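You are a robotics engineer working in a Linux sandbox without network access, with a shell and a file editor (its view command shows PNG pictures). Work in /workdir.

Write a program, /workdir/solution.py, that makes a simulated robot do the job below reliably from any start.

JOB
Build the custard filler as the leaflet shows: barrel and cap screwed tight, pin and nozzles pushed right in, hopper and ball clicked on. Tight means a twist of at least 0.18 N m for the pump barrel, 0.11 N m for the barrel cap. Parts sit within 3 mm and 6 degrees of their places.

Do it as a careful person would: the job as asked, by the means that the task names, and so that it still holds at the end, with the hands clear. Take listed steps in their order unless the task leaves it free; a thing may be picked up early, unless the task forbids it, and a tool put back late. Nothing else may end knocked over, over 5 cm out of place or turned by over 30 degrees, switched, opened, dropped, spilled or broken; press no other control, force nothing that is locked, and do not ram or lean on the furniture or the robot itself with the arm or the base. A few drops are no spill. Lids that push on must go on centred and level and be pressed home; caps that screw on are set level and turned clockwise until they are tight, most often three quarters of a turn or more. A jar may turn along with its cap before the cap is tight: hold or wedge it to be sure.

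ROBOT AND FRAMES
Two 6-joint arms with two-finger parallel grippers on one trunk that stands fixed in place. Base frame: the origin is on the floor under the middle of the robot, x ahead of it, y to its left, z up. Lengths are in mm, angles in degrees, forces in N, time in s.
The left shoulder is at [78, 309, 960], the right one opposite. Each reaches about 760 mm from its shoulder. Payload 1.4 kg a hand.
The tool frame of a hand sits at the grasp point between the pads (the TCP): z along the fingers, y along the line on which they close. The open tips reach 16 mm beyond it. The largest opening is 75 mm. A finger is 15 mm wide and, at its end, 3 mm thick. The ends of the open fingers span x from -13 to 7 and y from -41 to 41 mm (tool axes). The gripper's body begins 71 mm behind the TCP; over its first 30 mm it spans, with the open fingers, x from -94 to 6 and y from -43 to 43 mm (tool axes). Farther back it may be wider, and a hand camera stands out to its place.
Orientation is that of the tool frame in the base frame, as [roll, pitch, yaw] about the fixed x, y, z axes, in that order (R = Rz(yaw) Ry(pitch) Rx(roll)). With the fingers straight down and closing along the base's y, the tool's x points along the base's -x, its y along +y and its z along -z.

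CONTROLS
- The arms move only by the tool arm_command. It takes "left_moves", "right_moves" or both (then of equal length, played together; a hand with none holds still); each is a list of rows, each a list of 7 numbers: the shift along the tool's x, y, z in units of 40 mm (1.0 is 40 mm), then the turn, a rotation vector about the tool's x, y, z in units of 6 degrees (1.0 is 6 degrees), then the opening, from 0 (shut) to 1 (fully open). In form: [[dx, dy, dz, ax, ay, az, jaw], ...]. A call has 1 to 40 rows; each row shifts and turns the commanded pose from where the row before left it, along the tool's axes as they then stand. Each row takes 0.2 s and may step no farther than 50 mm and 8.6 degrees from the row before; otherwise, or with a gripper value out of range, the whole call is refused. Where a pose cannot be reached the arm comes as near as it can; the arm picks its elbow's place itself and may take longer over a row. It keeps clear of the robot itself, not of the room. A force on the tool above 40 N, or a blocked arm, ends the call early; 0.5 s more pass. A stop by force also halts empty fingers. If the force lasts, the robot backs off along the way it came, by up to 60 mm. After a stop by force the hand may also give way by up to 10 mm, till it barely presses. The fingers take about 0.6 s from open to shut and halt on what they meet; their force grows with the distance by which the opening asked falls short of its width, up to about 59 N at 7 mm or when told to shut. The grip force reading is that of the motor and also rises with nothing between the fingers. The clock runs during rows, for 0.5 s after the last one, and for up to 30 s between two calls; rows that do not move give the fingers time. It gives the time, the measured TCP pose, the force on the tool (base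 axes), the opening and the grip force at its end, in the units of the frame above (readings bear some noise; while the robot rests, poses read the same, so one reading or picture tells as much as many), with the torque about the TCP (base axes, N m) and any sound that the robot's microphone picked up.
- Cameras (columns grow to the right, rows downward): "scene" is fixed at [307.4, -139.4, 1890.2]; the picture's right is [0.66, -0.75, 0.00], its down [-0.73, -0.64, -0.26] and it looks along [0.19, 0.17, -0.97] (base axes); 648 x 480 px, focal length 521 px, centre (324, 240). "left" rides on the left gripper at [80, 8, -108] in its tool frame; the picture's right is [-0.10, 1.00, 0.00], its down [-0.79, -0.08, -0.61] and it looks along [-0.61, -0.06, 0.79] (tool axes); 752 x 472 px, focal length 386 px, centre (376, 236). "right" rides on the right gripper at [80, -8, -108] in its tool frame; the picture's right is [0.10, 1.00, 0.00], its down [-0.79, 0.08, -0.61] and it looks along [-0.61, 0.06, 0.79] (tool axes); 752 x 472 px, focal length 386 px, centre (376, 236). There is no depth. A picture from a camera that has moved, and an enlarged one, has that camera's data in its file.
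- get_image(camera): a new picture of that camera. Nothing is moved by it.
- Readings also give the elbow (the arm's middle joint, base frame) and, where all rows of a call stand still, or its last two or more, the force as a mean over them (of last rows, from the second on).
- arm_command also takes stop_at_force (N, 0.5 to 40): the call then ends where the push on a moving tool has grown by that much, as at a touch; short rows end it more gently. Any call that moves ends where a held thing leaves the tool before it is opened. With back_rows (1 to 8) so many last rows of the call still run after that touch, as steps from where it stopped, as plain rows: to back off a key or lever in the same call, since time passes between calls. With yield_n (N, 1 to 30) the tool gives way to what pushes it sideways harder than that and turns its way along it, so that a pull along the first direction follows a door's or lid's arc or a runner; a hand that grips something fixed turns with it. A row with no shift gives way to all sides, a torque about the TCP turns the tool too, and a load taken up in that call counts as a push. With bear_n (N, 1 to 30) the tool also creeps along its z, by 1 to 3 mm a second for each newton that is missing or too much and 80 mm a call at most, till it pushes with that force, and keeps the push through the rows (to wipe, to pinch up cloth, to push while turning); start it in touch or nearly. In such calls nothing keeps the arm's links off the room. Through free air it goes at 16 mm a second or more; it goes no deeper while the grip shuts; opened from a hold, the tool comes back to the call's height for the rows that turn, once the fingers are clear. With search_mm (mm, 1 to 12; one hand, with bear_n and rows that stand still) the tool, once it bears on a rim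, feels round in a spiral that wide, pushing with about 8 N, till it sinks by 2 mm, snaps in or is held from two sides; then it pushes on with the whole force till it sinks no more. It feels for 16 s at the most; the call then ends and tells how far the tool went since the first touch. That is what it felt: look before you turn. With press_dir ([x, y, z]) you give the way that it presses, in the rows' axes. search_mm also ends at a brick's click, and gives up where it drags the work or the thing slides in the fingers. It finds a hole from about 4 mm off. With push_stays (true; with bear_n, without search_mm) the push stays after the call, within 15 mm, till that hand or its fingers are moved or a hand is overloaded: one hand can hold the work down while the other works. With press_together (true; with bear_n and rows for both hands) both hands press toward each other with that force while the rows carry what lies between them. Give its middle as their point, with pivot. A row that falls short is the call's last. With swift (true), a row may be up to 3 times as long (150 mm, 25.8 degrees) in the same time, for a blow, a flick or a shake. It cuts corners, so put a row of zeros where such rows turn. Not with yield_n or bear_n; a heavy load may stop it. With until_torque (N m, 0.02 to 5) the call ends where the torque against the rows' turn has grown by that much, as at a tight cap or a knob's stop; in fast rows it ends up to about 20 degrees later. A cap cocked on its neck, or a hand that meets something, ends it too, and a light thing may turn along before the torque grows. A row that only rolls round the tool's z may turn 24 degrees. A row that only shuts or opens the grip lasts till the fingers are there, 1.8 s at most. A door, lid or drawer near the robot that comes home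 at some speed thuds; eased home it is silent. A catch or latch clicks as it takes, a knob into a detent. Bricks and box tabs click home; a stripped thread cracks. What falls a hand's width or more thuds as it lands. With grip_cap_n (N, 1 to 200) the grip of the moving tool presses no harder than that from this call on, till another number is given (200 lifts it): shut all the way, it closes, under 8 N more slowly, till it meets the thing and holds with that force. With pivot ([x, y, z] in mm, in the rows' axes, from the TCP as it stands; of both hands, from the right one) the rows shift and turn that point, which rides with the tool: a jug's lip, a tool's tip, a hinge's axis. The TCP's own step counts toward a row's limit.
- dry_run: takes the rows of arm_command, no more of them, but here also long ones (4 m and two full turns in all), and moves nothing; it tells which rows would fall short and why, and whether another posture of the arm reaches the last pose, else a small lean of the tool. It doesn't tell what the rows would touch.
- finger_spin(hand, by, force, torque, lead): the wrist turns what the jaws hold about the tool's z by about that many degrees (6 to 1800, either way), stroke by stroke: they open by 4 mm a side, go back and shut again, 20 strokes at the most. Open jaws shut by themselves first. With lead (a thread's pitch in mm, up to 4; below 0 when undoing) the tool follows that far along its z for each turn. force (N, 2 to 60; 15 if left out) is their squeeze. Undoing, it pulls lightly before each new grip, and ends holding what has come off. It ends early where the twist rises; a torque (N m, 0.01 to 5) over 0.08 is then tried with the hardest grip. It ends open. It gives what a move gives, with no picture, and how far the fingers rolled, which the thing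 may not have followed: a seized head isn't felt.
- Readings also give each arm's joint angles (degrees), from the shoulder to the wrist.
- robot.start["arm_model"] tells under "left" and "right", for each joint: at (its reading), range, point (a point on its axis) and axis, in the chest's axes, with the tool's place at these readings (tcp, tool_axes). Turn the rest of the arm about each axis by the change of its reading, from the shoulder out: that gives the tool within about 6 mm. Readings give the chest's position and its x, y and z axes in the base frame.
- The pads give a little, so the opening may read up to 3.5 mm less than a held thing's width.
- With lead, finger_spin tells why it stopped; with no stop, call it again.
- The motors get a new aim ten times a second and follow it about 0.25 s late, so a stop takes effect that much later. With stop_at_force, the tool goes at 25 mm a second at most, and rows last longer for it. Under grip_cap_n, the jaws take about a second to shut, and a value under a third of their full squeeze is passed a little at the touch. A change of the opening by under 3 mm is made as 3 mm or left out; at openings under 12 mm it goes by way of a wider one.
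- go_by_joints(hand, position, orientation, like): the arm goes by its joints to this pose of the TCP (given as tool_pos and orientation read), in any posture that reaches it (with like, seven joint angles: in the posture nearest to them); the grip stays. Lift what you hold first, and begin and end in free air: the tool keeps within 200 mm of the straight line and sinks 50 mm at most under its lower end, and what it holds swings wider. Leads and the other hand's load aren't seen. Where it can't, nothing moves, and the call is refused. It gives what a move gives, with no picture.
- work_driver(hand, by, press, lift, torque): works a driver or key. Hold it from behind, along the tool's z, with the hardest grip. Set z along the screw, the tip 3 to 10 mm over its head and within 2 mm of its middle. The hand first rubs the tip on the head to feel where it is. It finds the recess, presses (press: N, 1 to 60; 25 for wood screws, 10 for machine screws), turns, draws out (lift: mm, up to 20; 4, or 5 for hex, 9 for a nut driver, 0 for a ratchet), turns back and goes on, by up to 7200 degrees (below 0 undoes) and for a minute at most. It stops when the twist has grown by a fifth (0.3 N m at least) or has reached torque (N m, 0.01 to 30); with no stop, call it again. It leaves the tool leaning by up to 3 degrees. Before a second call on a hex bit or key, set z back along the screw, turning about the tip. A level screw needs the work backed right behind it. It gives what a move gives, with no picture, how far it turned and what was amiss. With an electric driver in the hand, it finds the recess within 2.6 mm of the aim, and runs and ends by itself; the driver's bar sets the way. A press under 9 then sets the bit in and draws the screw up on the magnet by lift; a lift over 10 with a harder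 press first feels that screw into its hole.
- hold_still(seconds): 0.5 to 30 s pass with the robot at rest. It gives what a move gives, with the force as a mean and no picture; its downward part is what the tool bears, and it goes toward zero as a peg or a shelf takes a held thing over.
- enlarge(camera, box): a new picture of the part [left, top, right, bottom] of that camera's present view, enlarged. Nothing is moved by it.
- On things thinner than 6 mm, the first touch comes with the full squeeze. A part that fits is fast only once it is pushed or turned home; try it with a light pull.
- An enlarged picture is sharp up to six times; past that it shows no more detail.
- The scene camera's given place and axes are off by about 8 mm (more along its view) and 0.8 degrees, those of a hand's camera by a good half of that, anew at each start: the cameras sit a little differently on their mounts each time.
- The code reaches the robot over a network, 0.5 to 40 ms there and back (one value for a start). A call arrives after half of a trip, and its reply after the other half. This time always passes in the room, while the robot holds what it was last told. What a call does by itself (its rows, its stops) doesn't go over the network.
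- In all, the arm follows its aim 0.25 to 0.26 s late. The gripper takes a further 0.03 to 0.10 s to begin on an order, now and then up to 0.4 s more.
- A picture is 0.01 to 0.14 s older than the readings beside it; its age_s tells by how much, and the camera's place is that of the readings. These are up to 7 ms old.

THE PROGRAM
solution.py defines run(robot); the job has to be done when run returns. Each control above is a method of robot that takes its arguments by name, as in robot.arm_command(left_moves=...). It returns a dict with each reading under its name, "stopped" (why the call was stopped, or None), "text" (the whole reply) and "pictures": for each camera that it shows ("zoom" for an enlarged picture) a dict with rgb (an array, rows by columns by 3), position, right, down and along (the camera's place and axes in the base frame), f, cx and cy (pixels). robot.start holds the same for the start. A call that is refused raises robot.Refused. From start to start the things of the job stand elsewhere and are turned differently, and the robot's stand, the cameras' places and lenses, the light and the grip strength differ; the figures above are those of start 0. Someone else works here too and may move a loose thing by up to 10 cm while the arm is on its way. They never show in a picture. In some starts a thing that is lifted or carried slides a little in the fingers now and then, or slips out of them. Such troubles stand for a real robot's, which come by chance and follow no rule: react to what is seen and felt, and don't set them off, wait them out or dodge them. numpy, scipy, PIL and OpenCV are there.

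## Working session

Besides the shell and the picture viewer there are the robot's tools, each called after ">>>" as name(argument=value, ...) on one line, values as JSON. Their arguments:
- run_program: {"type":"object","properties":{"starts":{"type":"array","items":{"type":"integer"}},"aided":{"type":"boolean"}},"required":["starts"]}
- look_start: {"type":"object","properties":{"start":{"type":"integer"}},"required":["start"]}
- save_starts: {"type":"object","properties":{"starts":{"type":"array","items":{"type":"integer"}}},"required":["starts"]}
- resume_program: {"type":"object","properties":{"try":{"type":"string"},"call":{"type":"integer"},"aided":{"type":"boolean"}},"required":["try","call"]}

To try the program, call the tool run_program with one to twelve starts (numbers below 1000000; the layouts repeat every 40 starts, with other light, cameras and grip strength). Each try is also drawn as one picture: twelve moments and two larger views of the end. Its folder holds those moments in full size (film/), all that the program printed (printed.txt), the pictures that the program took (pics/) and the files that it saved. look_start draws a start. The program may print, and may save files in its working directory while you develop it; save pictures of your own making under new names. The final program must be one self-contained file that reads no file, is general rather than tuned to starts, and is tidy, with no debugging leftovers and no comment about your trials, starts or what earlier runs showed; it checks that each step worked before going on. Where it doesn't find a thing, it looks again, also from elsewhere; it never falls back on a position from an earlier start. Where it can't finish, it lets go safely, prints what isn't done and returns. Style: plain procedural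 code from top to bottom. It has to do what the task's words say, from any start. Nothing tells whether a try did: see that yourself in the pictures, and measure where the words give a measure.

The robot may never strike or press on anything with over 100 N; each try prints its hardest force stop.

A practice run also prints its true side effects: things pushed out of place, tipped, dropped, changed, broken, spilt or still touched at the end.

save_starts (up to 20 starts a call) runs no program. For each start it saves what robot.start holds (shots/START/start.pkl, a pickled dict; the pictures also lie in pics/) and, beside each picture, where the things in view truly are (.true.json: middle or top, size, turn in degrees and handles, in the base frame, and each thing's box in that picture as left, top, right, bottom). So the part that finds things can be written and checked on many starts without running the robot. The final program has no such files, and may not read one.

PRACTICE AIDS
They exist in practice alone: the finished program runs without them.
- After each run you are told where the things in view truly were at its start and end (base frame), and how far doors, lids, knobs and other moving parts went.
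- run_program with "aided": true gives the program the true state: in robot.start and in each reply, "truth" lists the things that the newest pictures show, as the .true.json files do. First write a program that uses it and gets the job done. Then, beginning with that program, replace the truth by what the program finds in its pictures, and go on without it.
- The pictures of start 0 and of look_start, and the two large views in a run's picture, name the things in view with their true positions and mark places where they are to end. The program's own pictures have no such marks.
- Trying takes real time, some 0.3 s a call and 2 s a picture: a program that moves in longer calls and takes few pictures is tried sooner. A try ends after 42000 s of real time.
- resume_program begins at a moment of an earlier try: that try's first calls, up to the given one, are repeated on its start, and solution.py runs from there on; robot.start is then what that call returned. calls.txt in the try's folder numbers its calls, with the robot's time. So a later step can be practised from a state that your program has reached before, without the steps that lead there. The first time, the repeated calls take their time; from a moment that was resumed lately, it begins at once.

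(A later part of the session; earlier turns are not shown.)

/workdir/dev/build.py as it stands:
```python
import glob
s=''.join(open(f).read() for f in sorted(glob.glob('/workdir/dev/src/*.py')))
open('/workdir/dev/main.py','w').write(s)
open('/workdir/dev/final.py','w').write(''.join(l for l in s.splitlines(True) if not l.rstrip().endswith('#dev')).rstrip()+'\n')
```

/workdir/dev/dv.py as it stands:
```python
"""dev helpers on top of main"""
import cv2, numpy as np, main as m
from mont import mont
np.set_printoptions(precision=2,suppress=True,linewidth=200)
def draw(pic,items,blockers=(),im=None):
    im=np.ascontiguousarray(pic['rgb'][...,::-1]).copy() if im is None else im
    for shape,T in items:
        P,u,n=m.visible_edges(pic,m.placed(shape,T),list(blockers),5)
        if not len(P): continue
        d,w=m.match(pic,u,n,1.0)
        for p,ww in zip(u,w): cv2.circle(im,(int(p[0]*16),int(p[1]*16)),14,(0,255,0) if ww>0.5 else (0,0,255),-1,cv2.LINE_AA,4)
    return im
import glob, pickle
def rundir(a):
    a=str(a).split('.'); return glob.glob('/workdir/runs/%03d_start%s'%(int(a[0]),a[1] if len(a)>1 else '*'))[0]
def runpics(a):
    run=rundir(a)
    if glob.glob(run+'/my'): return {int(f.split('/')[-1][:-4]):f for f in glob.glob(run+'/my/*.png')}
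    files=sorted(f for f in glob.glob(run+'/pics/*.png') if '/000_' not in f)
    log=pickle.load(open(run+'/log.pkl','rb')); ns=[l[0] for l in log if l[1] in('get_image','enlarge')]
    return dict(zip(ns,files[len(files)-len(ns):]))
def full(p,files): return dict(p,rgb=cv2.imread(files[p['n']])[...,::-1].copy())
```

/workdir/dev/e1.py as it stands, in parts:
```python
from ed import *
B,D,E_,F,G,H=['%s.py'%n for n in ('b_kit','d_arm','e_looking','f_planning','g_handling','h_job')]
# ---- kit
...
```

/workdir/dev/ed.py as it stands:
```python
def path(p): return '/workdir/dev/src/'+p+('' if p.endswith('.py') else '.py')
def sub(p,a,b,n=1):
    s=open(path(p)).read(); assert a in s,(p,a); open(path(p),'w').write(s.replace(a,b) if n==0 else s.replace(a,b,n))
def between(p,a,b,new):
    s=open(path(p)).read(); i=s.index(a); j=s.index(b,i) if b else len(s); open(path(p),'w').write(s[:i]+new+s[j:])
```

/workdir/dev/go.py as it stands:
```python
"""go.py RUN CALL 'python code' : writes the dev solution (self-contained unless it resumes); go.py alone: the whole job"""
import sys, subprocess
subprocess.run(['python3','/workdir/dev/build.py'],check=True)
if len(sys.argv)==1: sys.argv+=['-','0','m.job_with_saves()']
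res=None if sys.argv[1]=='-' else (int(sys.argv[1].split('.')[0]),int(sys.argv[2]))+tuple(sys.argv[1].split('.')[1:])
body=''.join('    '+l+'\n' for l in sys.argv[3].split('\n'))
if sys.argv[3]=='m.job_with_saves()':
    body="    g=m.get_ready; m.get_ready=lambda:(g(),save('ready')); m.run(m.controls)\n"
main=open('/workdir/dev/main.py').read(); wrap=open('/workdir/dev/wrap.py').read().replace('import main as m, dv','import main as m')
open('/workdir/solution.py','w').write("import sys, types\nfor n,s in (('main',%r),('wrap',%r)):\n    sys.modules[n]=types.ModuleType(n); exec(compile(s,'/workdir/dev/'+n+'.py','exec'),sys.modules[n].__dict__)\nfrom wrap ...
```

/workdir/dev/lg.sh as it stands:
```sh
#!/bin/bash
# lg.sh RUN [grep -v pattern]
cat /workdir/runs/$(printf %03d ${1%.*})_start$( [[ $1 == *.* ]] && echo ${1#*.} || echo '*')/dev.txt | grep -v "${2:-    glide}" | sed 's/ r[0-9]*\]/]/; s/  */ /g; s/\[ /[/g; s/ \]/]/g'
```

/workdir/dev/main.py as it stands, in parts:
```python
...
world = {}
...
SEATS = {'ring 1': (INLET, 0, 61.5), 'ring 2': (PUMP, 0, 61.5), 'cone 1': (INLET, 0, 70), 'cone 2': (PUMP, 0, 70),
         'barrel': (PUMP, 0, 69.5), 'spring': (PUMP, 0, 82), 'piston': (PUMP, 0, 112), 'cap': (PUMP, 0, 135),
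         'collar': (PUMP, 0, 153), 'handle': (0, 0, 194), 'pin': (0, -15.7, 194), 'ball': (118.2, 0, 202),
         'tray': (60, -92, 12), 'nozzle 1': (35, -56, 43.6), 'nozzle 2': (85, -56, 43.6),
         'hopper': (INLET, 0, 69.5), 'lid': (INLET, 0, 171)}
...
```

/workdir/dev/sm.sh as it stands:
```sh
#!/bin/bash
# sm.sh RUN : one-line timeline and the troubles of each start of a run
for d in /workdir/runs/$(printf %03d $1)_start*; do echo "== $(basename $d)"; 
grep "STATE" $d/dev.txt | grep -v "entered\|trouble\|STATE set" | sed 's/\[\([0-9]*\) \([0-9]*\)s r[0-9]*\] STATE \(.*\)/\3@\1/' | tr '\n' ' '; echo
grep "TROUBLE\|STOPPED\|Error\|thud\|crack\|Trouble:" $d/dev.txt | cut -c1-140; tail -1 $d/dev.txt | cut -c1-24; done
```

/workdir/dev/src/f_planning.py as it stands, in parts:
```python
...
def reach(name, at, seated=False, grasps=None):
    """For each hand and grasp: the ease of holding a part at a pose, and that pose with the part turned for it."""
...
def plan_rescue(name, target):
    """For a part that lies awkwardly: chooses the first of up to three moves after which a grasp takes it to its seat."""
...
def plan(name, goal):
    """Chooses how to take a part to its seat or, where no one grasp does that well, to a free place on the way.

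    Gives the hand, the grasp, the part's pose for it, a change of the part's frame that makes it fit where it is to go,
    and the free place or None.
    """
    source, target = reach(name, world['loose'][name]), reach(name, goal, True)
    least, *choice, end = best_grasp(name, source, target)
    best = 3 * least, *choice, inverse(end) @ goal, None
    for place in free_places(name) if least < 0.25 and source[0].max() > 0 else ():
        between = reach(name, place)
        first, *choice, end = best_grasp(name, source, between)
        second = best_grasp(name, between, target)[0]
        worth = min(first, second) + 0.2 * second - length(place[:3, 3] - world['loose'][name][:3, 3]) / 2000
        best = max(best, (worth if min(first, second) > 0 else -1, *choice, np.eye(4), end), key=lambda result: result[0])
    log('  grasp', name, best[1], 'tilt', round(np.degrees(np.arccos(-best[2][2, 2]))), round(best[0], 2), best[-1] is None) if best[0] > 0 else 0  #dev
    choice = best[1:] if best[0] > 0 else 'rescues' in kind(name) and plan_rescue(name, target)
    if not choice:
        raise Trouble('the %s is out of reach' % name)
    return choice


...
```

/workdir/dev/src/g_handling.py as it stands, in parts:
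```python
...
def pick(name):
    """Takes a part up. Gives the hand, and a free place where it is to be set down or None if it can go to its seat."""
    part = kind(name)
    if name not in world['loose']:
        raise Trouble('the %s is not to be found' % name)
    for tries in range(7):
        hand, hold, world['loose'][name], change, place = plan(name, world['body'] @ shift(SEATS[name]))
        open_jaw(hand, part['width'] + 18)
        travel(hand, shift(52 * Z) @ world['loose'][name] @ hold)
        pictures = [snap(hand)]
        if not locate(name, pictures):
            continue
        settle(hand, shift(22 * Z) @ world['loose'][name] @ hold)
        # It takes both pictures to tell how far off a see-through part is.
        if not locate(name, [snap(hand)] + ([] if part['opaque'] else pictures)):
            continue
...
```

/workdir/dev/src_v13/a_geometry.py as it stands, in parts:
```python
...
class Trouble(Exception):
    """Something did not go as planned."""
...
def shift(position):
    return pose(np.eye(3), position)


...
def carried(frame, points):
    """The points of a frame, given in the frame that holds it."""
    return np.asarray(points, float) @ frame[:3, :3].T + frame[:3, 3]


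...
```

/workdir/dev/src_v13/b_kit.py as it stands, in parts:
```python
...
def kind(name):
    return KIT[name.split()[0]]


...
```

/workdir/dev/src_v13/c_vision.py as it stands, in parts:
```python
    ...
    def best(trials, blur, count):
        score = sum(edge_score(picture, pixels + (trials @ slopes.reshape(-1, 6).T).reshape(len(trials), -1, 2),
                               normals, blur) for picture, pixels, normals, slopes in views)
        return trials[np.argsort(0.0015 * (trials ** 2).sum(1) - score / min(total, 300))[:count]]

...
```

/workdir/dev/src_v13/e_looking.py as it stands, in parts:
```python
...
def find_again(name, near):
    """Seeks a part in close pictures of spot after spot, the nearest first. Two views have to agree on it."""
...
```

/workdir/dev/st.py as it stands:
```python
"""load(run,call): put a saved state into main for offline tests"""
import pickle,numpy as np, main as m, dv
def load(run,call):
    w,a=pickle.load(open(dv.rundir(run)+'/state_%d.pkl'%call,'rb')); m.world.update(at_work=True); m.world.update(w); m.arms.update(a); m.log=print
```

```bash
cd /workdir/dev; python3 - <<'E'
from ed import *
sub('f_planning', """    choice = best[1:] if best[0] > 0 else 'rescues' in kind(name) and plan_rescue(name, target)
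    if not choice:
        raise Trouble('the %s is out of reach' % name)
    return choice
""", """    return best[1:] if best[0] > 0 else plan_rescue(name, target) if 'rescues' in kind(name) else None
""")
sub('f_planning', """    and the free place or None.
""", """    and the free place or None. Gives None if the part is out of reach.
""")
sub('g_handling', """        hand, hold, world['loose'][name], change, place = plan(name, world['body'] @ shift(SEATS[name]))
""", """        choice = plan(name, world['body'] @ shift(SEATS[name]))
        if choice is None:  # it may have been seen wrongly
            find_again(name, carried(world['loose'][name], part['middle']))
            choice = plan(name, world['body'] @ shift(SEATS[name]))
        if choice is None:
            raise Trouble('the %s is out of reach' % name)
        hand, hold, world['loose'][name], change, place = choice
""")
E
python3 build.py; cat t23.py; cat t25.py | head -30
```

```text
import st, sys, time, pickle, glob, numpy as np, main as m, dv, cv2
from main import *
import wrap
for run in sys.argv[1:]:
    d=dv.rundir(run); call=min(int(f.split('_')[-1][:-4]) for f in glob.glob(d+'/state_*.pkl')); st.load(run,call)
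    F=pickle.load(open(d+'/fits.pkl','rb')); files=dv.runpics(run)
    pics=[dv.full(p,files) for p in next(f for f in F if f[5] is None)[0]]
    old=world['loose']; world['loose']={}; t0=time.time(); out=[]
    for p in pics: p['wood']=wood_colour(p)
    for name in sorted(SEATS, key=lambda name: list(KIT).index(name.split()[0])):
        at,w=search(pics,name,False)
        if w>0.55: world['loose'][name]=at
        out.append('%s %.2f/%s'%(name,w,'-' if at is None else '%.0f'%min(length(at[:3,3]-v[:3,3])+(kind(name)['axis'] is not Z and name!='tray')*length(untwist(inverse(at)@v)[3:])/3 for k,v in old.items() if k.split()[0]==name.split()[0])))
    print(run,'%.0fs'%(time.time()-t0),' '.join(out))
import resource; print(len(pics),'pictures; peak MB',resource.getrusage(resource.RUSAGE_SELF).ru_maxrss//1024)
def size(x): return x.nbytes if hasattr(x,'nbytes') else sum(map(size,x.values())) if isinstance(x,dict) else sum(map(size,x)) if isinstance(x,list) else 0
print([size(p)>>20 for p in pics])
import st, sys, time, pickle, glob, numpy as np, main as m, dv, cv2
from main import *
import wrap
cf=m.confirm
def c2(views,name,at,slope):
    r=cf(views,name,at,slope); print('   ',name,wrap.pretty(inverse(world['board'])@at),'->',wrap.pretty(inverse(world['board'])@r[0]),round(r[1],2)) if r[1]>0.3 else 0; return r
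m.confirm=c2
ims=[]
for run in sys.argv[1:]:
    d=dv.rundir(run); call=min(int(f.split('_')[-1][:-4]) for f in glob.glob(d+'/state_*.pkl')); st.load(run,call)
    F=pickle.load(open(d+'/fits.pkl','rb')); files=dv.runpics(run)
    pics=[dv.full(p,files) for p in next(f for f in F if f[5] is None)[0]]
    for p in pics: p['wood']=wood_colour(p)
    name='handle'; world['loose'].pop(name); print(run)
    at,w=search(pics,name,False)
    old=world['board']@shift([316.5,91,16])
    c=carried(old,kind(name)['middle'])
    P=sorted([p for p in pics if in_view(p,carried(old,kind(name)['skin']),things([name])).mean()>0.3],key=lambda p:length(p['pose'][:3,3]-c))[:3]
    for p in P:
        a,q=fit([p],kind(name)['shape'],old,shift(c),[6,6,2,0,0,3],things()); print(' true',round(in_view(p,carried(old,kind(name)['skin']),things([name])).mean(),2),round(q,2),round(peg_shows([p],a),2),round(contrast(likeness(p,kind(name)),kind(name),a),2),wrap.pretty(inverse(world['board'])@a))
        im=p['rgb'][...,::-1].copy(); u=project(p,c).astype(int).clip([130,100],[620,370]); ims.append(cv2.resize(im[u[1]-100:u[1]+100,u[0]-130:u[0]+130],None,fx=1.5,fy=1.5)[::-1,::-1])
    ims+= [ims[-1]*0]*(3-len(P))
    del pics,P,F
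dv.mont(ims,3,'/workdir/view/m.png',1)
```

```bash
cd /workdir/dev; ls /workdir/runs | tail -30 | tr '\n' ' '; (timeout 280 python3 t23.py 65.14 65.15 2>&1 | cut -c1-420 > /tmp/a.txt &  timeout 280 python3 t23.py 65.16 65.18 2>&1 | cut -c1-420 > /tmp/b.txt; wait); cat /tmp/a.txt /tmp/b.txt; df -h /workdir | tail -1
```

```text
058_start5 059_start10 059_start17 059_start6 059_start7 060_start17 061_start12 061_start19 061_start4 061_start7 062_start0 062_start1 062_start2 062_start3 062_start4 062_start5 062_start6 062_start7 063_start11 063_start13 063_start8 063_start9 064_start11 064_start13 064_start8 064_start9 065_start14 065_start15 065_start16 065_start18 65.14 44s hopper 0.79/0 lid 0.79/0 tray 0.85/0 handle 0.87/6 cap 0.87/0 ball 0.83/0 ring 1 0.87/0 ring 2 0.82/0 collar 0.86/0 cone 1 0.90/0 cone 2 0.86/0 pin 0.78/0 nozzle 1 0.77/0 nozzle 2 0.85/3 piston 0.82/0 spring 0.71/0 barrel 0.61/3
65.15 43s hopper 0.80/0 lid 0.79/0 tray 0.88/0 handle 0.82/9 cap 0.90/0 ball 0.81/0 ring 1 0.86/0 ring 2 0.82/0 collar 0.87/0 cone 1 0.91/0 cone 2 0.90/0 pin 0.77/0 nozzle 1 0.76/0 nozzle 2 0.76/0 piston 0.85/0 spring 0.75/0 barrel 0.66/0
14 pictures; peak MB 525
[21, 21, 24, 18, 24, 24, 24, 21, 18, 18, 21, 24, 24, 24]
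65.16 44s hopper 0.79/0 lid 0.78/0 tray 0.87/0 handle 0.80/8 cap 0.85/0 ball 0.76/0 ring 1 0.74/0 ring 2 0.69/0 collar 0.84/0 cone 1 0.92/0 cone 2 0.88/0 pin 0.77/0 nozzle 1 0.77/0 nozzle 2 0.72/0 piston 0.87/0 spring 0.75/0 barrel 0.77/0
65.18 43s hopper 0.85/0 lid 0.82/0 tray 0.88/0 handle 0.85/0 cap 0.88/0 ball 0.85/0 ring 1 0.84/0 ring 2 0.82/0 collar 0.88/0 cone 1 0.94/0 cone 2 0.90/0 pin 0.77/0 nozzle 1 0.77/0 nozzle 2 0.76/0 piston 0.85/0 spring 0.76/0 barrel 0.70/0
14 pictures; peak MB 519
[18, 21, 18, 18, 21, 24, 24, 21, 18, 24, 18, 24, 24, 24]
/dev/vda        252G  9.1G   73G  12% /
```

```bash
cd /workdir/dev; (timeout 280 python3 t25.py 65.14 65.15 2>&1 | cut -c1-200 > /tmp/a.txt &  timeout 280 python3 t25.py 65.16 65.18 2>&1 | cut -c1-200 > /tmp/b.txt; wait); cat /tmp/a.txt /tmp/b.txt; grep -h "search ('handle" /workdir/runs/065*/dev.txt; for s in 14 15 16 18; do grep -A14 "grasp handle" /workdir/runs/065_start$s/dev.txt | grep "fit handle" | head -3; done
```

```text
65.14
    handle [336.5 101.   16.    0.    0.    0. ] -> [318.9  85.5  15.7   0.    0.    0.8] 0.83
    handle [455.5 103.   16.    0.    0.  180. ] -> [ 439.1   96.2   16.9   -0.    -0.  -178.4] 0.49
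    handle [455.5 103.   16.    0.    0.  180. ] -> [ 439.1   96.2   16.9   -0.    -0.  -178.4] 0.49
    handle [344.5 101.   16.    0.    0.    0. ] -> [318.9  85.5  15.7   0.    0.    0.8] 0.83
    handle [479.5 103.   16.    0.    0.  180. ] -> [ 447.7  112.6   10.7   -0.    -0.  -178.3] 0.55
    handle [364.5 101.   16.    0.    0.    0. ] -> [317.5  86.8  16.4   0.    0.    0.4] 0.86
    handle [328.5 101.   16.    0.    0.    0. ] -> [318.9  85.5  15.8   0.    0.    0.8] 0.83
    handle [439.5 103.   16.    0.    0.  180. ] -> [ 439.    96.2   17.    -0.    -0.  -178.5] 0.49
    handle [304.5 101.   16.    0.    0.    0. ] -> [318.9  85.4  15.8   0.    0.    0.8] 0.83
    handle [415.5 103.   16.    0.    0.  180. ] -> [ 434.8   91.7   13.5   -0.    -0.  -179.4] 0.48
    handle [499.5 103.   16.    0.    0.  180. ] -> [ 446.1  110.5   13.6   -0.    -0.  -178.5] 0.56
    handle [384.5 105.   16.    0.    0.    0. ] -> [327.9 107.4   7.9   0.    0.   -0.3] 0.6
 true 1.0 0.68 0.63 0.17 [318.8  85.1  15.9   0.    0.    0.9]
 true 0.77 0.73 0.62 0.18 [317.4  87.5  15.9   0.    0.    0.3]
 true 0.67 0.63 0.51 0.12 [318.3  88.1  16.6   0.    0.    0.5]
65.15
    handle [340.5 101.   16.    0.    0.    0. ] -> [313.5  89.8  19.3   0.    0.    0.9] 0.83
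    handle [451.5 103.   16.    0.    0.  180. ] -> [ 437.6   92.    16.9   -0.    -0.  -179.5] 0.46
    handle [479.5 103.   16.    0.    0.  180. ] -> [ 443.    90.3   15.8   -0.    -0.  -179.3] 0.55
    handle [356.5 105.   16.    0.    0.    0. ] -> [311.1  86.8  20.6   0.    0.    1.2] 0.83
    handle [332.5 101.   16.    0.    0.    0. ] -> [313.5  89.8  19.3   0.    0.    0.9] 0.83
    handle [443.5 103.   16.    0.    0.  180. ] -> [ 413.2  106.4   12.6   -0.    -0.  -179.3] 0.38
    handle [292.5 109.   16.    0.    0.    0. ] -> [326.6  90.9  20.7   0.    0.    1.6] 0.84
    handle [411.5 103.   16.    0.    0.  180. ] -> [ 410.   102.5   14.6   -0.    -0.  -179.4] 0.42
 true 0.72 0.73 0.66 0.09 [316.6  88.1  16.    0.    0.   -0.2]
 true 1.0 0.68 0.57 0.14 [319.3  83.9  14.7   0.    0.    0.9]
 true 0.67 0.69 0.57 0.09 [319.5  88.2  16.6   0.    0.    0.6]
65.16
    handle [336.5 101.   16.    0.    0.    0. ] -> [318.7  88.   14.5   0.    0.    0.4] 0.78
    handle [443.5 103.   16.    0.    0.  180. ] -> [ 438.1   95.    13.8   -0.    -0.  -179.4] 0.48
    handle [475.5 103.   16.    0.    0.  180. ] -> [ 443.   105.6   12.7   -0.    -0.  -178.9] 0.59
    handle [352.5 101.   16.    0.    0.    0. ] -> [318.4  97.6  15.8   0.    0.   -0.1] 0.8
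    handle [328.5  97.   16.    0.    0.    0. ] -> [318.7  87.3  15.    0.    0.    0.4] 0.78
    handle [439.5 103.   16.    0.    0.  180. ] -> [ 440.4   98.1   12.1   -0.    -0.  -179.3] 0.48
    handle [-320.5  -21.    16.     0.     0.   180. ] -> [-327.1  -13.8   13.     0.     0.   178.7] 0.38
 true 0.87 0.66 0.6 0.15 [318.8  87.1  15.2   0.    0.    0.4]
 true 1.0 0.62 0.41 0.17 [319.8  86.5  15.3   0.    0.    0.2]
 true 0.78 0.65 0.5 0.08 [318.   85.7  16.2   0.    0.    0.1]
65.18
    handle [332.5 101.   16.    0.    0.    0. ] -> [317.5  92.2  14.5   0.    0.    0.4] 0.84
    handle [455.5 103.   16.    0.    0.  180. ] -> [ 444.9  108.8   12.8   -0.    -0.  -179. ] 0.57
    handle [459.5 103.   16.    0.    0.  180. ] -> [ 444.9  108.9   12.8   -0.    -0.  -179. ] 0.57
    handle [344.5 101.   16.    0.    0.    0. ] -> [320.2  86.8  16.5   0.    0.    0.2] 0.82
    handle [475.5 103.   16.    0.    0.  180. ] -> [ 444.9  108.9   12.8   -0.    -0.  -179. ] 0.57
    handle [364.5 101.   16.    0.    0.    0. ] -> [317.6  92.3  14.5   0.    0.    0.4] 0.84
    handle [415.5 103.   16.    0.    0.  180. ] -> [ 439.8  104.    10.6   -0.    -0.  -179.4] 0.49
    handle [316.5  97.   16.    0.    0.    0. ] -> [318.3  93.3  14.    0.    0.    0.3] 0.84
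 true 0.78 0.68 0.59 0.06 [318.9  87.9  16.6   0.    0.   -0.3]
 true 1.0 0.7 0.63 0.12 [320.1  86.7  16.6   0.    0.    0.2]
 true 0.85 0.7 0.6 0.08 [319.4  88.4  16.6   0.    0.    0.1]
[75 111s r143]   search ('handle',) 0.83 [316.8  84.1  21.8   0.    0.    0.7]
[75 110s r149]   search ('handle',) 0.81 [319.4  84.1  14.6   0.    0.    0.8]
[75 111s r153]   search ('handle',) 0.79 [318.6  90.6  12.4   0.    0.    0.5]
[75 111s r149]   search ('handle',) 0.85 [317.5  92.2  14.5   0.    0.    0.4]
[899 1119s r1578]   fit handle [899] q 0.74 d [-0.1 -0.9 -3.5  0.  -0.1  0.3]
[903 1123s r1582]   fit handle [903] q 0.59 d [16.9 11.4  5.8 -0.6 -0.1 -0.5]
[803 1023s r1478]   fit handle [803] q 0.76 d [ 3.8  1.8  0.1 -0.4  0.  -1.1]
[807 1027s r1482]   fit handle [807] q 0.74 d [-0.7  0.8  0.1  0.1 -0.2 -0.1]
[814 1033s r1494]   fit handle [814] q 0.34 d [-0. -0.  0.  0.  0.  0.]
[852 1085s r1642]   fit handle [852] q 0.72 d [-2.1 -3.8  4.9 -0.7 -0.5 -0.4]
[856 1088s r1645]   fit handle [856] q 0.71 d [-0.4  0.3  0.3  0.  -0.6 -0.2]
[863 1095s r1660]   fit handle [863] q 0.28 d [-0.  0. -0.  0.  0.  0.]
[946 1160s r1740]   fit handle [946] q 0.76 d [-4.8 -3.7  3.4 -0.5 -0.3 -0.4]
[950 1164s r1743]   fit handle [950] q 0.71 d [-1.9  0.2  0.7 -0.1 -1.1 -0.6]
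[957 1171s r1753]   fit handle [957] q 0.49 d [ 0.  0. -0. -0.  0. -0.]
```

```bash
cd /workdir/dev; python3 go.py; python3 -c "import ast;ast.parse(open('/workdir/solution.py').read())"; python3 -m pyflakes final.py 2>&1 | head
```

```text
python3.13: No module named pyflakes
```

>>> run_program(starts=[44,57,55,58], aided=true)

```text
start 44: the program ran to its end; ended at 516 s after 288 calls; force stops 0; side effects: none; picture: runs/066_start44/film.png
truly, at the start (base frame, mm): filler body middle [392.0, -331.0, 855.0], turned -137.0 degrees; valve cone middle [513.0, -99.0, 764.0], turned -137.0 degrees; seal ring middle [629.0, 11.0, 763.0], turned -137.0 degrees; valve cone middle [470.0, -141.0, 764.0], turned -137.0 degrees; seal ring middle [568.0, -48.0, 763.0], turned -137.0 degrees; return spring middle [287.0, -500.0, 767.0], turned -137.0 degrees; piston middle [553.0, -185.0, 788.0], turned -137.0 degrees; dose collar middle [236.0, -548.0, 759.0], turned -137.0 degrees; pump handle middle [214.0, -686.0, 776.0], turned -137.0 degrees; pivot pin middle [108.0, -536.0, 772.0], turned -137.0 degrees; drip catcher middle [324.0, -582.0, 761.0], turned -137.0 degrees; filling nozzle middle [211.0, -434.0, 772.0], turned -137.0 degrees; filling nozzle middle [160.0, -483.0, 772.0], turned -137.0 degrees; hopper top middle [644.0, -251.0, 767.0], turned -137.0 degrees; pump barrel middle [684.0, -61.0, 789.0], turned -137.0 degrees; barrel cap middle [619.0, -123.0, 761.0], turned -137.0 degrees
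truly, at the end (base frame, mm): filler body middle [392.0, -331.0, 855.0], turned -137.0 degrees; valve cone middle [513.0, -99.0, 764.0], turned -137.0 degrees; seal ring middle [629.0, 11.0, 763.0], turned -137.0 degrees; valve cone middle [470.0, -141.0, 764.0], turned -137.0 degrees; seal ring middle [568.0, -48.0, 763.0], turned -137.0 degrees; return spring middle [287.0, -500.0, 767.0], turned -137.0 degrees; piston middle [553.0, -185.0, 788.0], turned -137.0 degrees; dose collar middle [236.0, -548.0, 759.0], turned -137.0 degrees; pump handle middle [214.0, -686.0, 776.0], turned -137.0 degrees; pivot pin middle [108.0, -536.0, 772.0], turned -137.0 degrees; drip catcher middle [324.0, -582.0, 761.0], turned -137.0 degrees; filling nozzle middle [211.0, -434.0, 772.0], turned -137.0 degrees; filling nozzle middle [160.0, -483.0, 772.0], turned -137.0 degrees; hopper top middle [644.0, -251.0, 767.0], turned -137.0 degrees; pump barrel middle [684.0, -61.0, 789.0], turned -137.0 degrees; barrel cap middle [619.0, -123.0, 761.0], turned -137.0 degrees
Stopped: the nozzle 2 is not to be found.
Not done: ring 1, ring 2, cone 1, cone 2, barrel, spring, piston, cap, collar, handle, pin, ball, tray, nozzle 1, nozzle 2, hopper, lid.

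start 57: the program ran to its end; ended at 382 s after 234 calls; force stops 0; side effects: none; picture: runs/066_start57/film.png
truly, at the start (base frame, mm): filler body middle [376.0, -328.0, 855.0], turned -135.0 degrees; valve cone middle [490.0, -92.0, 764.0], turned -135.0 degrees; seal ring middle [603.0, 21.0, 763.0], turned -135.0 degrees; valve cone middle [448.0, -135.0, 764.0], turned -135.0 degrees; seal ring middle [543.0, -39.0, 763.0], turned -135.0 degrees; return spring middle [275.0, -499.0, 767.0], turned -135.0 degrees; piston middle [532.0, -177.0, 788.0], turned -135.0 degrees; dose collar middle [226.0, -549.0, 759.0], turned -135.0 degrees; pump handle middle [208.0, -687.0, 776.0], turned -135.0 degrees; pivot pin middle [97.0, -541.0, 772.0], turned -135.0 degrees; drip catcher middle [315.0, -581.0, 761.0], turned -135.0 degrees; filling nozzle middle [197.0, -436.0, 772.0], turned -135.0 degrees; filling nozzle middle [148.0, -486.0, 772.0], turned -135.0 degrees; hopper top middle [625.0, -240.0, 767.0], turned -135.0 degrees; pump barrel middle [659.0, -49.0, 789.0], turned -135.0 degrees; barrel cap middle [596.0, -113.0, 761.0], turned -135.0 degrees
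truly, at the end (base frame, mm): filler body middle [376.0, -328.0, 855.0], turned -135.0 degrees; valve cone middle [490.0, -92.0, 764.0], turned -135.0 degrees; seal ring middle [603.0, 21.0, 763.0], turned -135.0 degrees; valve cone middle [448.0, -135.0, 764.0], turned -135.0 degrees; seal ring middle [543.0, -39.0, 763.0], turned -135.0 degrees; return spring middle [275.0, -499.0, 767.0], turned -135.0 degrees; piston middle [532.0, -177.0, 788.0], turned -135.0 degrees; dose collar middle [226.0, -549.0, 759.0], turned -135.0 degrees; pump handle middle [208.0, -687.0, 776.0], turned -135.0 degrees; pivot pin middle [97.0, -541.0, 772.0], turned -135.0 degrees; drip catcher middle [315.0, -581.0, 761.0], turned -135.0 degrees; filling nozzle middle [197.0, -436.0, 772.0], turned -135.0 degrees; filling nozzle middle [148.0, -486.0, 772.0], turned -135.0 degrees; hopper top middle [625.0, -240.0, 767.0], turned -135.0 degrees; pump barrel middle [659.0, -49.0, 789.0], turned -135.0 degrees; barrel cap middle [596.0, -113.0, 761.0], turned -135.0 degrees
Stopped: the nozzle 2 is not to be found.
Not done: ring 1, ring 2, cone 1, cone 2, barrel, spring, piston, cap, collar, handle, pin, ball, tray, nozzle 1, nozzle 2, hopper, lid.

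start 55: the program ran to its end; ended at 1861 s after 1580 calls; force stops 0; side effects: none; picture: runs/066_start55/film.png
truly, at the start (base frame, mm): filler body middle [496.0, 28.0, 855.0], turned -91.0 degrees; valve cone middle [414.0, 277.0, 764.0], turned -91.0 degrees; seal ring middle [415.0, 437.0, 763.0], turned -91.0 degrees; valve cone middle [413.0, 217.0, 764.0], turned -91.0 degrees; seal ring middle [415.0, 352.0, 763.0], turned -91.0 degrees; return spring middle [544.0, -165.0, 767.0], turned -91.0 degrees; piston middle [503.0, 246.0, 788.0], turned -91.0 degrees; dose collar middle [543.0, -235.0, 759.0], turned -91.0 degrees; pump handle middle [627.0, -346.0, 776.0], turned -91.0 degrees; pivot pin middle [445.0, -319.0, 772.0], turned -91.0 degrees; drip catcher middle [629.0, -196.0, 761.0], turned -91.0 degrees; filling nozzle middle [444.0, -174.0, 772.0], turned -91.0 degrees; filling nozzle middle [443.0, -244.0, 772.0], turned -91.0 degrees; hopper top middle [614.0, 265.0, 767.0], turned -91.0 degrees; pump barrel middle [505.0, 426.0, 789.0], turned -91.0 degrees; barrel cap middle [504.0, 336.0, 761.0], turned -91.0 degrees
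truly, at the end (base frame, mm): filler body middle [499.0, 29.0, 855.0], turned -90.0 degrees; valve cone middle [543.0, -39.0, 834.0], turned -31.0 degrees; seal ring middle [544.0, -39.0, 818.0], turned -81.0 degrees; seal ring middle [545.0, 111.0, 818.0], turned -134.0 degrees; return spring middle [545.0, -39.0, 849.0], turned -78.0 degrees; piston middle [544.0, -39.0, 900.0], turned -113.0 degrees; dose collar middle [544.0, -39.0, 912.0], turned -133.0 degrees; pump handle middle [544.0, -27.0, 953.0], turned -90.0 degrees; pivot pin middle [541.0, 31.0, 945.0], turned -90.0 degrees; drip catcher middle [453.0, -27.0, 773.0], turned -90.0 degrees; filling nozzle middle [469.0, -54.0, 796.0], turned -90.0 degrees; filling nozzle middle [470.0, -3.0, 796.0], turned -90.0 degrees; hopper top middle [544.0, 110.0, 938.0], turned -114.0 degrees; pump barrel middle [544.0, -39.0, 859.0], turned -93.0 degrees; barrel cap middle [544.0, -39.0, 896.0], turned -104.0 degrees; ball grip middle [543.0, -87.0, 968.0], turned -66.0 degrees
The custard filler is built.

start 58: the program ran to its end; ended at 1786 s after 1470 calls; force stops 0; side effects: none; picture: runs/066_start58/film.png
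truly, at the start (base frame, mm): filler body middle [504.0, 34.0, 855.0], turned -89.0 degrees; valve cone middle [415.0, 281.0, 764.0], turned -89.0 degrees; seal ring middle [413.0, 441.0, 763.0], turned -89.0 degrees; valve cone middle [416.0, 221.0, 764.0], turned -89.0 degrees; seal ring middle [414.0, 356.0, 763.0], turned -89.0 degrees; return spring middle [556.0, -158.0, 767.0], turned -89.0 degrees; piston middle [506.0, 252.0, 788.0], turned -89.0 degrees; dose collar middle [557.0, -228.0, 759.0], turned -89.0 degrees; pump handle middle [644.0, -337.0, 776.0], turned -89.0 degrees; pivot pin middle [462.0, -314.0, 772.0], turned -89.0 degrees; drip catcher middle [642.0, -186.0, 761.0], turned -89.0 degrees; filling nozzle middle [457.0, -169.0, 772.0], turned -89.0 degrees; filling nozzle middle [458.0, -239.0, 772.0], turned -89.0 degrees; hopper top middle [615.0, 273.0, 767.0], turned -89.0 degrees; pump barrel middle [503.0, 432.0, 789.0], turned -89.0 degrees; barrel cap middle [504.0, 342.0, 761.0], turned -89.0 degrees
truly, at the end (base frame, mm): filler body middle [506.0, 34.0, 855.0], turned -89.0 degrees; valve cone middle [553.0, -32.0, 834.0], turned -29.0 degrees; seal ring middle [553.0, -33.0, 818.0], turned -170.0 degrees; seal ring middle [551.0, 118.0, 818.0], turned -114.0 degrees; return spring middle [554.0, -32.0, 849.0], turned -71.0 degrees; piston middle [553.0, -33.0, 900.0], turned -101.0 degrees; dose collar middle [553.0, -33.0, 912.0], turned -128.0 degrees; pump handle middle [552.0, -22.0, 953.0], turned -89.0 degrees; pivot pin middle [547.0, 37.0, 945.0], turned -89.0 degrees; drip catcher middle [461.0, -23.0, 773.0], turned -89.0 degrees; filling nozzle middle [478.0, -50.0, 796.0], turned -87.0 degrees; filling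 nozzle middle [477.0, 1.0, 796.0], turned -89.0 degrees; hopper top middle [549.0, 116.0, 938.0], turned -112.0 degrees; pump barrel middle [552.0, -33.0, 859.0], turned -94.0 degrees; barrel cap middle [552.0, -33.0, 896.0], turned -105.0 degrees; ball grip middle [554.0, -81.0, 968.0], turned -66.0 degrees
The custard filler is built.
```

```bash
cd /workdir/dev; ./sm.sh 66; for s in 44 57; do ./lg.sh 66.$s "    glide\|  fit" | cut -c1-130 | head -40; done
```

```text
== 066_start44

[287 510s r615]     glid
== 066_start55
ready@75 ring 1@119 ring 2@166 cone 1@204 cone 2@247 barrel@417 spring@456 piston@505 cap@686 collar@745 handle@805 pin@1222 ball@1269 tray@1320 nozzle 1@1395 nozzle 2@1473 hopper@1525 lid@1576 
[910 1103s r1777] TROUBLE the pin cannot be taken up 
[1018 1202s r1920] TROUBLE the pin cannot be taken up 
[1579 1857s r4057]     g
== 066_start57

[233 378s r460]     glid
== 066_start58
ready@75 ring 1@164 ring 2@207 cone 1@244 cone 2@288 barrel@471 spring@509 piston@559 cap@728 collar@770 handle@819 pin@935 ball@987 tray@1194 nozzle 1@1274 nozzle 2@1348 hopper@1411 lid@1466 
[1140 1401s r3044] TROUBLE the tray does not go into its seat 
[1469 1781s r4264]     g
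[4 2s] find_body () 0.22 [612.7 -106.1 750.7 -0. -0. -136.2]
[8 10s] find_body () 0.57 [417.9 -376.6 752.6 -0. -0. -136.]
[76 115s] search ('hopper',) 0.77 [-383.3 66.9 0.5 0. 0. 0.]
[76 115s] search ('lid',) 0.79 [-2.393e+02 6.510e+01 -2.000e-01 0.000e+00 0.000e+00 0.000e+00]
[76 115s] search ('tray',) 0.91 [228.7 92.5 -0.4 0. 0. 0.6]
[76 115s] search ('handle',) 0.78 [3.194e+02 9.630e+01 1.710e+01 0.000e+00 0.000e+00 2.000e-01]
[76 115s] search ('cap',) 0.90 [-309. -48. -0.5 0. 0. 0.]
[76 115s] search ('ball',) 0.84 [344.4 10.1 -2.2 0. 0. 0.]
[76 115s] search ('ring 1',) 0.91 [-326.1 -139.4 7.5 0. 0. 0.]
[76 115s] search ('ring 2',) 0.89 [-408.7 -136.2 6.8 0. 0. 0.]
[76 115s] search ('collar',) 0.86 [267. 11.8 -0.8 0. 0. 0.]
[76 115s] search ('cone 1',) 0.84 [-2.503e+02 -1.390e+02 2.000e-01 0.000e+00 0.000e+00 0.000e+00]
[76 115s] search ('cone 2',) 0.76 [-1.870e+02 -1.359e+02 1.000e-01 0.000e+00 0.000e+00 0.000e+00]
[76 115s] search ('pin',) 0.69 [354.5 -102.7 20.3 0. 0. 0.]
[76 115s] search ('nozzle 1',) 0.75 [277.7 -72.3 20.1 0. 0. 1.3]
[76 115s] search ('nozzle 2',) 0.43 [-218.2 -42.6 20.1 0. 0. 89.7]
[76 115s] search ('piston',) 0.83 [-218.6 -45.8 -1.1 0. 0. 0.]
[76 115s] search ('spring',) 0.74 [198.6 8.9 -1.4 0. 0. 0.]
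[76 115s] search ('barrel',) 0.76 [-4.042e+02 -4.930e+01 1.000e-01 0.000e+00 0.000e+00 0.000e+00]
[80 143s] search ('nozzle 2',) 0.40 [-294.4 -98.3 20. 0. 0. -45.]
[84 148s] search ('nozzle 2',) 0.39 [-212.4 -47.3 26. 0.8 -0.4 87.3]
[88 152s] search ('nozzle 2',) 0.40 [-377. -41.5 20. 0. 0. 60.]
[92 157s] search ('nozzle 2',) 0.44 [-213.7 -39.7 21.7 8.6 9.9 92.6]
[96 163s] search ('nozzle 2',) 0.40 [-391. -32. 9.8 0. 0. 165.]
[100 169s] search ('nozzle 2',) 0.45 [-200.6 -59.8 17.1 -5.8 6.5 -92.8]
[104 174s] search ('nozzle 2',) 0.41 [-214.6 -52. 20.7 -12.2 -1.4 7.8]
[108 182s] search ('nozzle 2',) 0.48 [-376. -48.4 29.4 -2.1 3.4 -177.9]
[112 188s] search ('nozzle 2',) 0.42 [6.7 -65.4 16.3 -5.2 -4. 85.7]
[112 188s] search ('nozzle 2',) 0.00 None
[112 188s] search ('nozzle 2',) 0.00 None
[112 188s] search ('nozzle 2',) 0.00 None
[116 193s] search ('nozzle 2',) 0.43 [-28.4 -32.8 77.7 -3.2 1.6 -90.2]
[116 193s] search ('nozzle 2',) 0.00 None
[120 197s] search ('nozzle 2',) 0.40 [-101. -57.5 31.6 0. 0. 60.]
[124 202s] search ('nozzle 2',) 0.46 [-250.1 -296.1 -2.8 -3.3 0. 1.4]
[128 207s] search ('nozzle 2',) 0.40 [-3.22e+02 -2.84e+02 6.30e+00 -5.70e+00 1.00e-01 2.20e+00]
[132 212s] search ('nozzle 2',) 0.45 [-470.6 -29.7 25. 8.2 -11.1 -99.4]
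[136 220s] search ('nozzle 2',) 0.41 [-204.3 -49.7 21.3 0.8 1. 127.2]
[136 220s] search ('nozzle 2',) 0.00 None
[140 224s] search ('nozzle 2',) 0.41 [-205.2 -44.1 21. -9.4 -16.1 113.3]
[4 2s] find_body () 0.70 [404. -361.5 748.3 -0. -0. -135.8]
[70 109s] search ('hopper',) 0.76 [-386.4 75.5 3.8 0. 0. -0.]
[70 109s] search ('lid',) 0.75 [-235.5 72.1 0.4 0. 0. -0.]
[70 109s] search ('tray',) 0.88 [2.253e+02 8.980e+01 1.300e+00 0.000e+00 0.000e+00 2.000e-01]
[70 109s] search ('handle',) 0.79 [3.198e+02 9.190e+01 2.030e+01 0.000e+00 0.000e+00 1.000e-01]
[70 109s] search ('cap',) 0.86 [-308.8 -33.3 2.2 0. 0. -0.]
[70 109s] search ('ball',) 0.86 [347.2 11.1 -1. 0. 0. -0.]
[70 109s] search ('ring 1',) 0.95 [-322.8 -128.1 9.6 0. 0. -0.]
[70 109s] search ('ring 2',) 0.90 [-407.4 -130. 10.3 0. 0. -0.]
[70 109s] search ('collar',) 0.86 [266.6 7.7 0.3 0. 0. -0.]
[70 109s] search ('cone 1',) 0.87 [-186.4 -129.7 0.2 0. 0. -0.]
[70 109s] search ('cone 2',) 0.85 [-247.5 -129.9 0.3 0. 0. -0.]
[70 109s] search ('pin',) 0.78 [3.536e+02 -1.031e+02 2.120e+01 0.000e+00 0.000e+00 2.000e-01]
[70 109s] search ('nozzle 1',) 0.82 [2.794e+02 -7.510e+01 2.120e+01 0.000e+00 0.000e+00 -2.000e-01]
[70 109s] search ('nozzle 2',) 0.40 [213.8 -71.9 17.3 0. 0. 3.8]
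[70 109s] search ('piston',) 0.79 [-216.2 -37.9 0.6 0. 0. -0.]
[70 109s] search ('spring',) 0.73 [195. 7.9 0.3 0. 0. -0.]
[70 109s] search ('barrel',) 0.71 [-401.1 -35.4 1.4 0. 0. -0.]
[74 132s] search ('nozzle 2',) 0.40 [118.6 -0.6 31.6 0. 0. 180.]
[74 132s] RESYNC [0.4 -2.4 7.1 -4.7 0.6 0.4]
[79 135s] search ('nozzle 2',) 0.40 [98.6 -16.6 71.4 0. 0. 180.]
[79 135s] search ('nozzle 2',) 0.00 None
[79 135s] RESYNC [4.9 5.4 5.7 -10.1 -1. -2.8]
[84 139s] search ('nozzle 2',) 0.40 [278.6 67.4 20. 0. 0. 180.]
[84 139s] search ('nozzle 2',) 0.00 None
[84 139s] RESYNC [-21.1 9.3 4.3 -12.8 -1.1 -3.2]
[89 144s] search ('nozzle 2',) 0.46 [120.8 7.8 24.6 1.6 -1.3 -177.4]
[89 144s] search ('nozzle 2',) 0.00 None
[93 149s] search ('nozzle 2',) 0.40 [362. 119. 9.8 -0. -0. -105.]
[97 155s] search ('nozzle 2',) 0.40 [97.9 0.4 81.6 0. 0. 30.]
[97 155s] search ('nozzle 2',) 0.00 None
[97 155s] search ('nozzle 2',) 0.00 None
[97 155s] search ('nozzle 2',) 0.00 None
[97 155s] search ('nozzle 2',) 0.00 None
[97 155s] RESYNC [10.3 -2.5 1.3 1.7 3.2 10.2]
[102 159s] search ('nozzle 2',) 0.40 [97.9 -2.8 73.5 -0.4 -2.3 -178.8]
[106 166s] search ('nozzle 2',) 0.40 [5.357e+02 4.000e-01 8.000e+00 -0.000e+00 -0.000e+00 -1.350e+02]
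[110 170s] search ('nozzle 2',) 0.47 [444.2 -224.7 -2.7 -2. 2.1 -92.3]
[110 170s] search ('nozzle 2',) 0.00 None
[110 170s] search ('nozzle 2',) 0.00 None
```

```bash
cd /workdir/dev; ls /workdir/runs/066_start57/my | sort -n | head -40 | tr '\n' ' '; cat show.py | head -30; ./lg.sh 66.57 "    glide" | head -30 | cut -c1-120
```

```text
3.png 4.png 9.png 14.png 19.png 24.png 30.png 35.png 40.png 45.png 50.png 55.png 60.png 65.png 70.png 73.png 74.png 78.png 79.png 83.png 84.png 88.png 89.png 92.png 93.png 96.png 97.png 101.png 102.png 105.png 106.png 109.png 110.png 114.png 115.png 118.png 119.png 122.png 123.png 126.png """show.py RUN COLS SCALE n1 n2 ... : pictures with the fits drawn"""
from dv import *
import sys,glob,pickle,os
run=rundir(sys.argv[1])
F=pickle.load(open(run+'/fits.pkl','rb')); ims=[]
files=sorted(f for f in glob.glob(run+'/pics/*.png') if '/000_' not in f)
log=pickle.load(open(run+'/log.pkl','rb')); ns=[l[0] for l in log if l[1] in('get_image','enlarge')]
files={n:run+'/my/%d.png'%n for n in ns}
for a in sys.argv[4:]:
    n=int(a.rstrip('r')); im=cv2.imread(files[n]); last={}
    for pics,name,shape,guess,frame,spread,bl,at,q in F:
        for p in pics:
            if p['n']==n and name!='other': last[name,tuple((at[:3,3]/25).round())]=(dict(p,rgb=im[...,::-1].copy()),shape,at,bl)
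    if not a.endswith('r'):
        for p,shape,at,bl in last.values(): im=draw(p,[(shape,at)],bl,im)
    if im.shape[1]==752: im=im[::-1,::-1].copy()
    cv2.putText(im,str(n),(4,20),0,0.7,(0,255,255),2); ims.append(im)
mont(ims,int(sys.argv[2]),'/workdir/view/m.png',float(sys.argv[3]))
[4 2s] find_body () 0.70 [404. -361.5 748.3 -0. -0. -135.8]
[9 15s] fit body [9] q 0.67 d [-6.5 11. 15.5 1.1 -1.7 2.3]
[9 15s] fit body [9] q 0.67 d [-0. -0.2 -0. 0. -0. 0.1]
[14 24s] fit body [14] q 0.64 d [10.6 -0.2 2.3 -0. -0.4 -0.6]
[14 24s] fit body [14] q 0.64 d [0.1 0.1 -0. 0. -0. -0.]
[19 31s] fit body [19] q 0.66 d [-1.7 1.5 4. 0.2 -0. -0.1]
[19 31s] fit body [19] q 0.66 d [-0. -0.2 -0.1 0.2 -0.1 -0.]
[24 37s] fit body [24] q 0.68 d [2.5 1. -0.1 0.1 -0.2 -0.]
[24 37s] fit body [24] q 0.68 d [0. 0. 0. -0. -0. -0.]
[24 37s] fit other [9, 14, 19, 24] q 0.81 d [1.9 0.5 3.5 -0.8 -0.1 0.6]
[30 49s] fit body [30] q 0.62 d [-15.5 12.4 3.6 0.5 2. -2.2]
[30 49s] fit body [30] q 0.62 d [-0. 0. 0.1 -0. -0. -0.1]
[35 57s] fit body [35] q 0.63 d [-6.6 -2.8 5.6 -0.2 -0.2 0.1]
[35 57s] fit body [35] q 0.63 d [0.6 -0.1 0.1 0.1 0.1 -0.1]
[40 67s] fit body [40] q 0.65 d [7.2 2.6 0.1 -0.3 -0.2 0.2]
[40 67s] fit body [40] q 0.65 d [-0. 0.1 -0.1 -0. -0. 0.]
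[60 96s] fit body [60] q 0.64 d [9.1 7.2 -2. 0.2 -0.3 -0.]
[60 96s] fit body [60] q 0.63 d [-0.1 0.2 -0.1 0.1 0. -0.1]
[70 109s] fit other [30, 35, 40, 45, 50, 55, 60, 65, 70] q 0.77 d [2.2 1. 10.2 -0.9 -1.1 0.3]
[70 109s] search ('hopper',) 0.76 [-386.4 75.5 3.8 0. 0. -0.]
[70 109s] search ('lid',) 0.75 [-235.5 72.1 0.4 0. 0. -0.]
[70 109s] search ('tray',) 0.88 [2.253e+02 8.980e+01 1.300e+00 0.000e+00 0.000e+00 2.000e-01]
[70 109s] search ('handle',) 0.79 [3.198e+02 9.190e+01 2.030e+01 0.000e+00 0.000e+00 1.000e-01]
[70 109s] search ('cap',) 0.86 [-308.8 -33.3 2.2 0. 0. -0.]
[70 109s] search ('ball',) 0.86 [347.2 11.1 -1. 0. 0. -0.]
[70 109s] search ('ring 1',) 0.95 [-322.8 -128.1 9.6 0. 0. -0.]
[70 109s] search ('ring 2',) 0.90 [-407.4 -130. 10.3 0. 0. -0.]
[70 109s] search ('collar',) 0.86 [266.6 7.7 0.3 0. 0. -0.]
[70 109s] search ('cone 1',) 0.87 [-186.4 -129.7 0.2 0. 0. -0.]
[70 109s] search ('cone 2',) 0.85 [-247.5 -129.9 0.3 0. 0. -0.]
```

View /workdir/runs/066_start57/film.png

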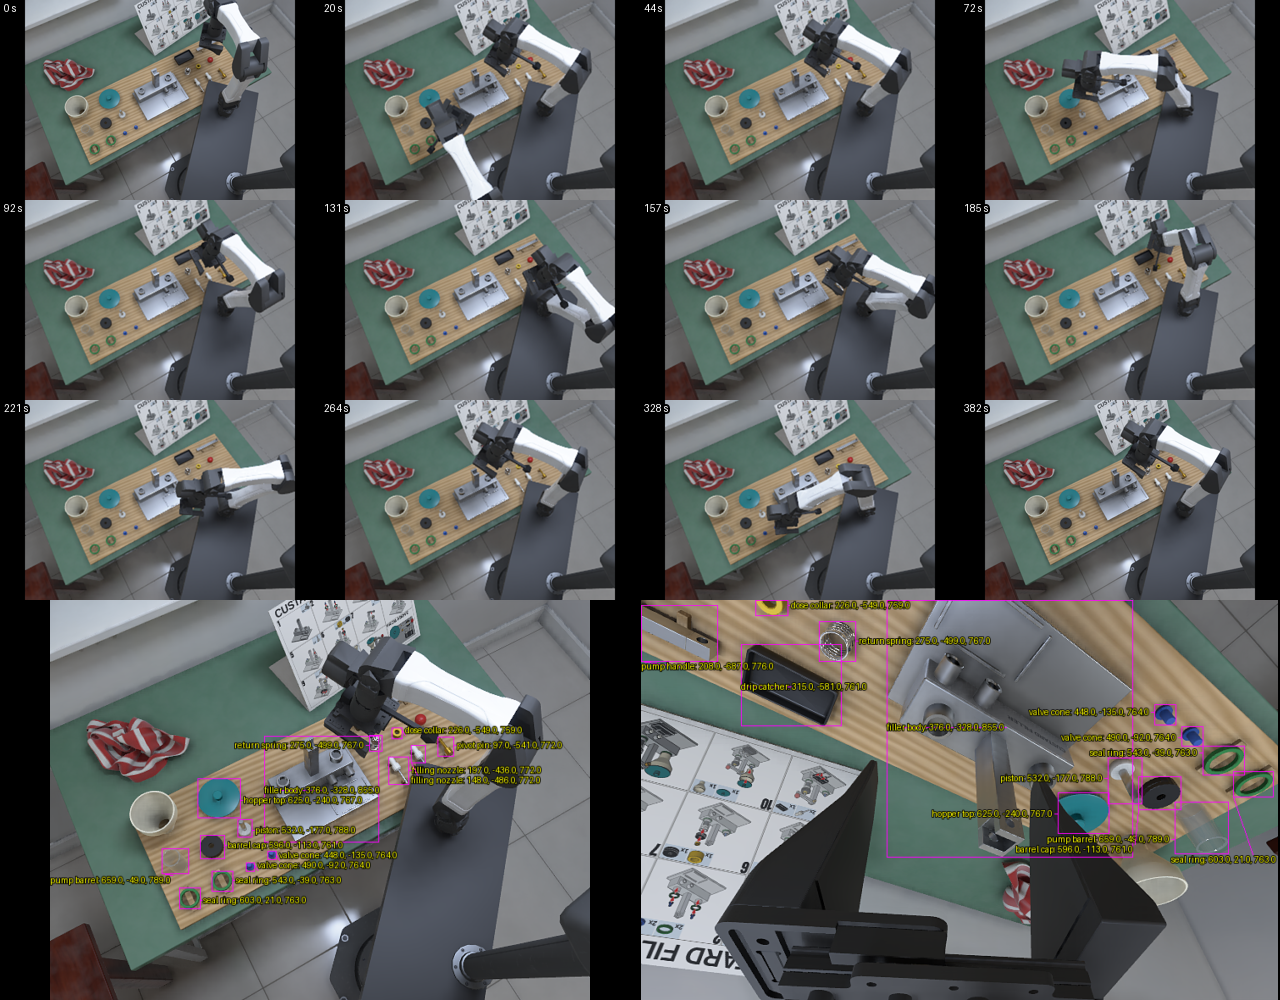

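```bash
cd /workdir/dev; python3 show.py 66.57 4 0.5 45 50 55 60 65 70 74r 79r 84r 89r 93r 97r
```

```text
(no output)
```

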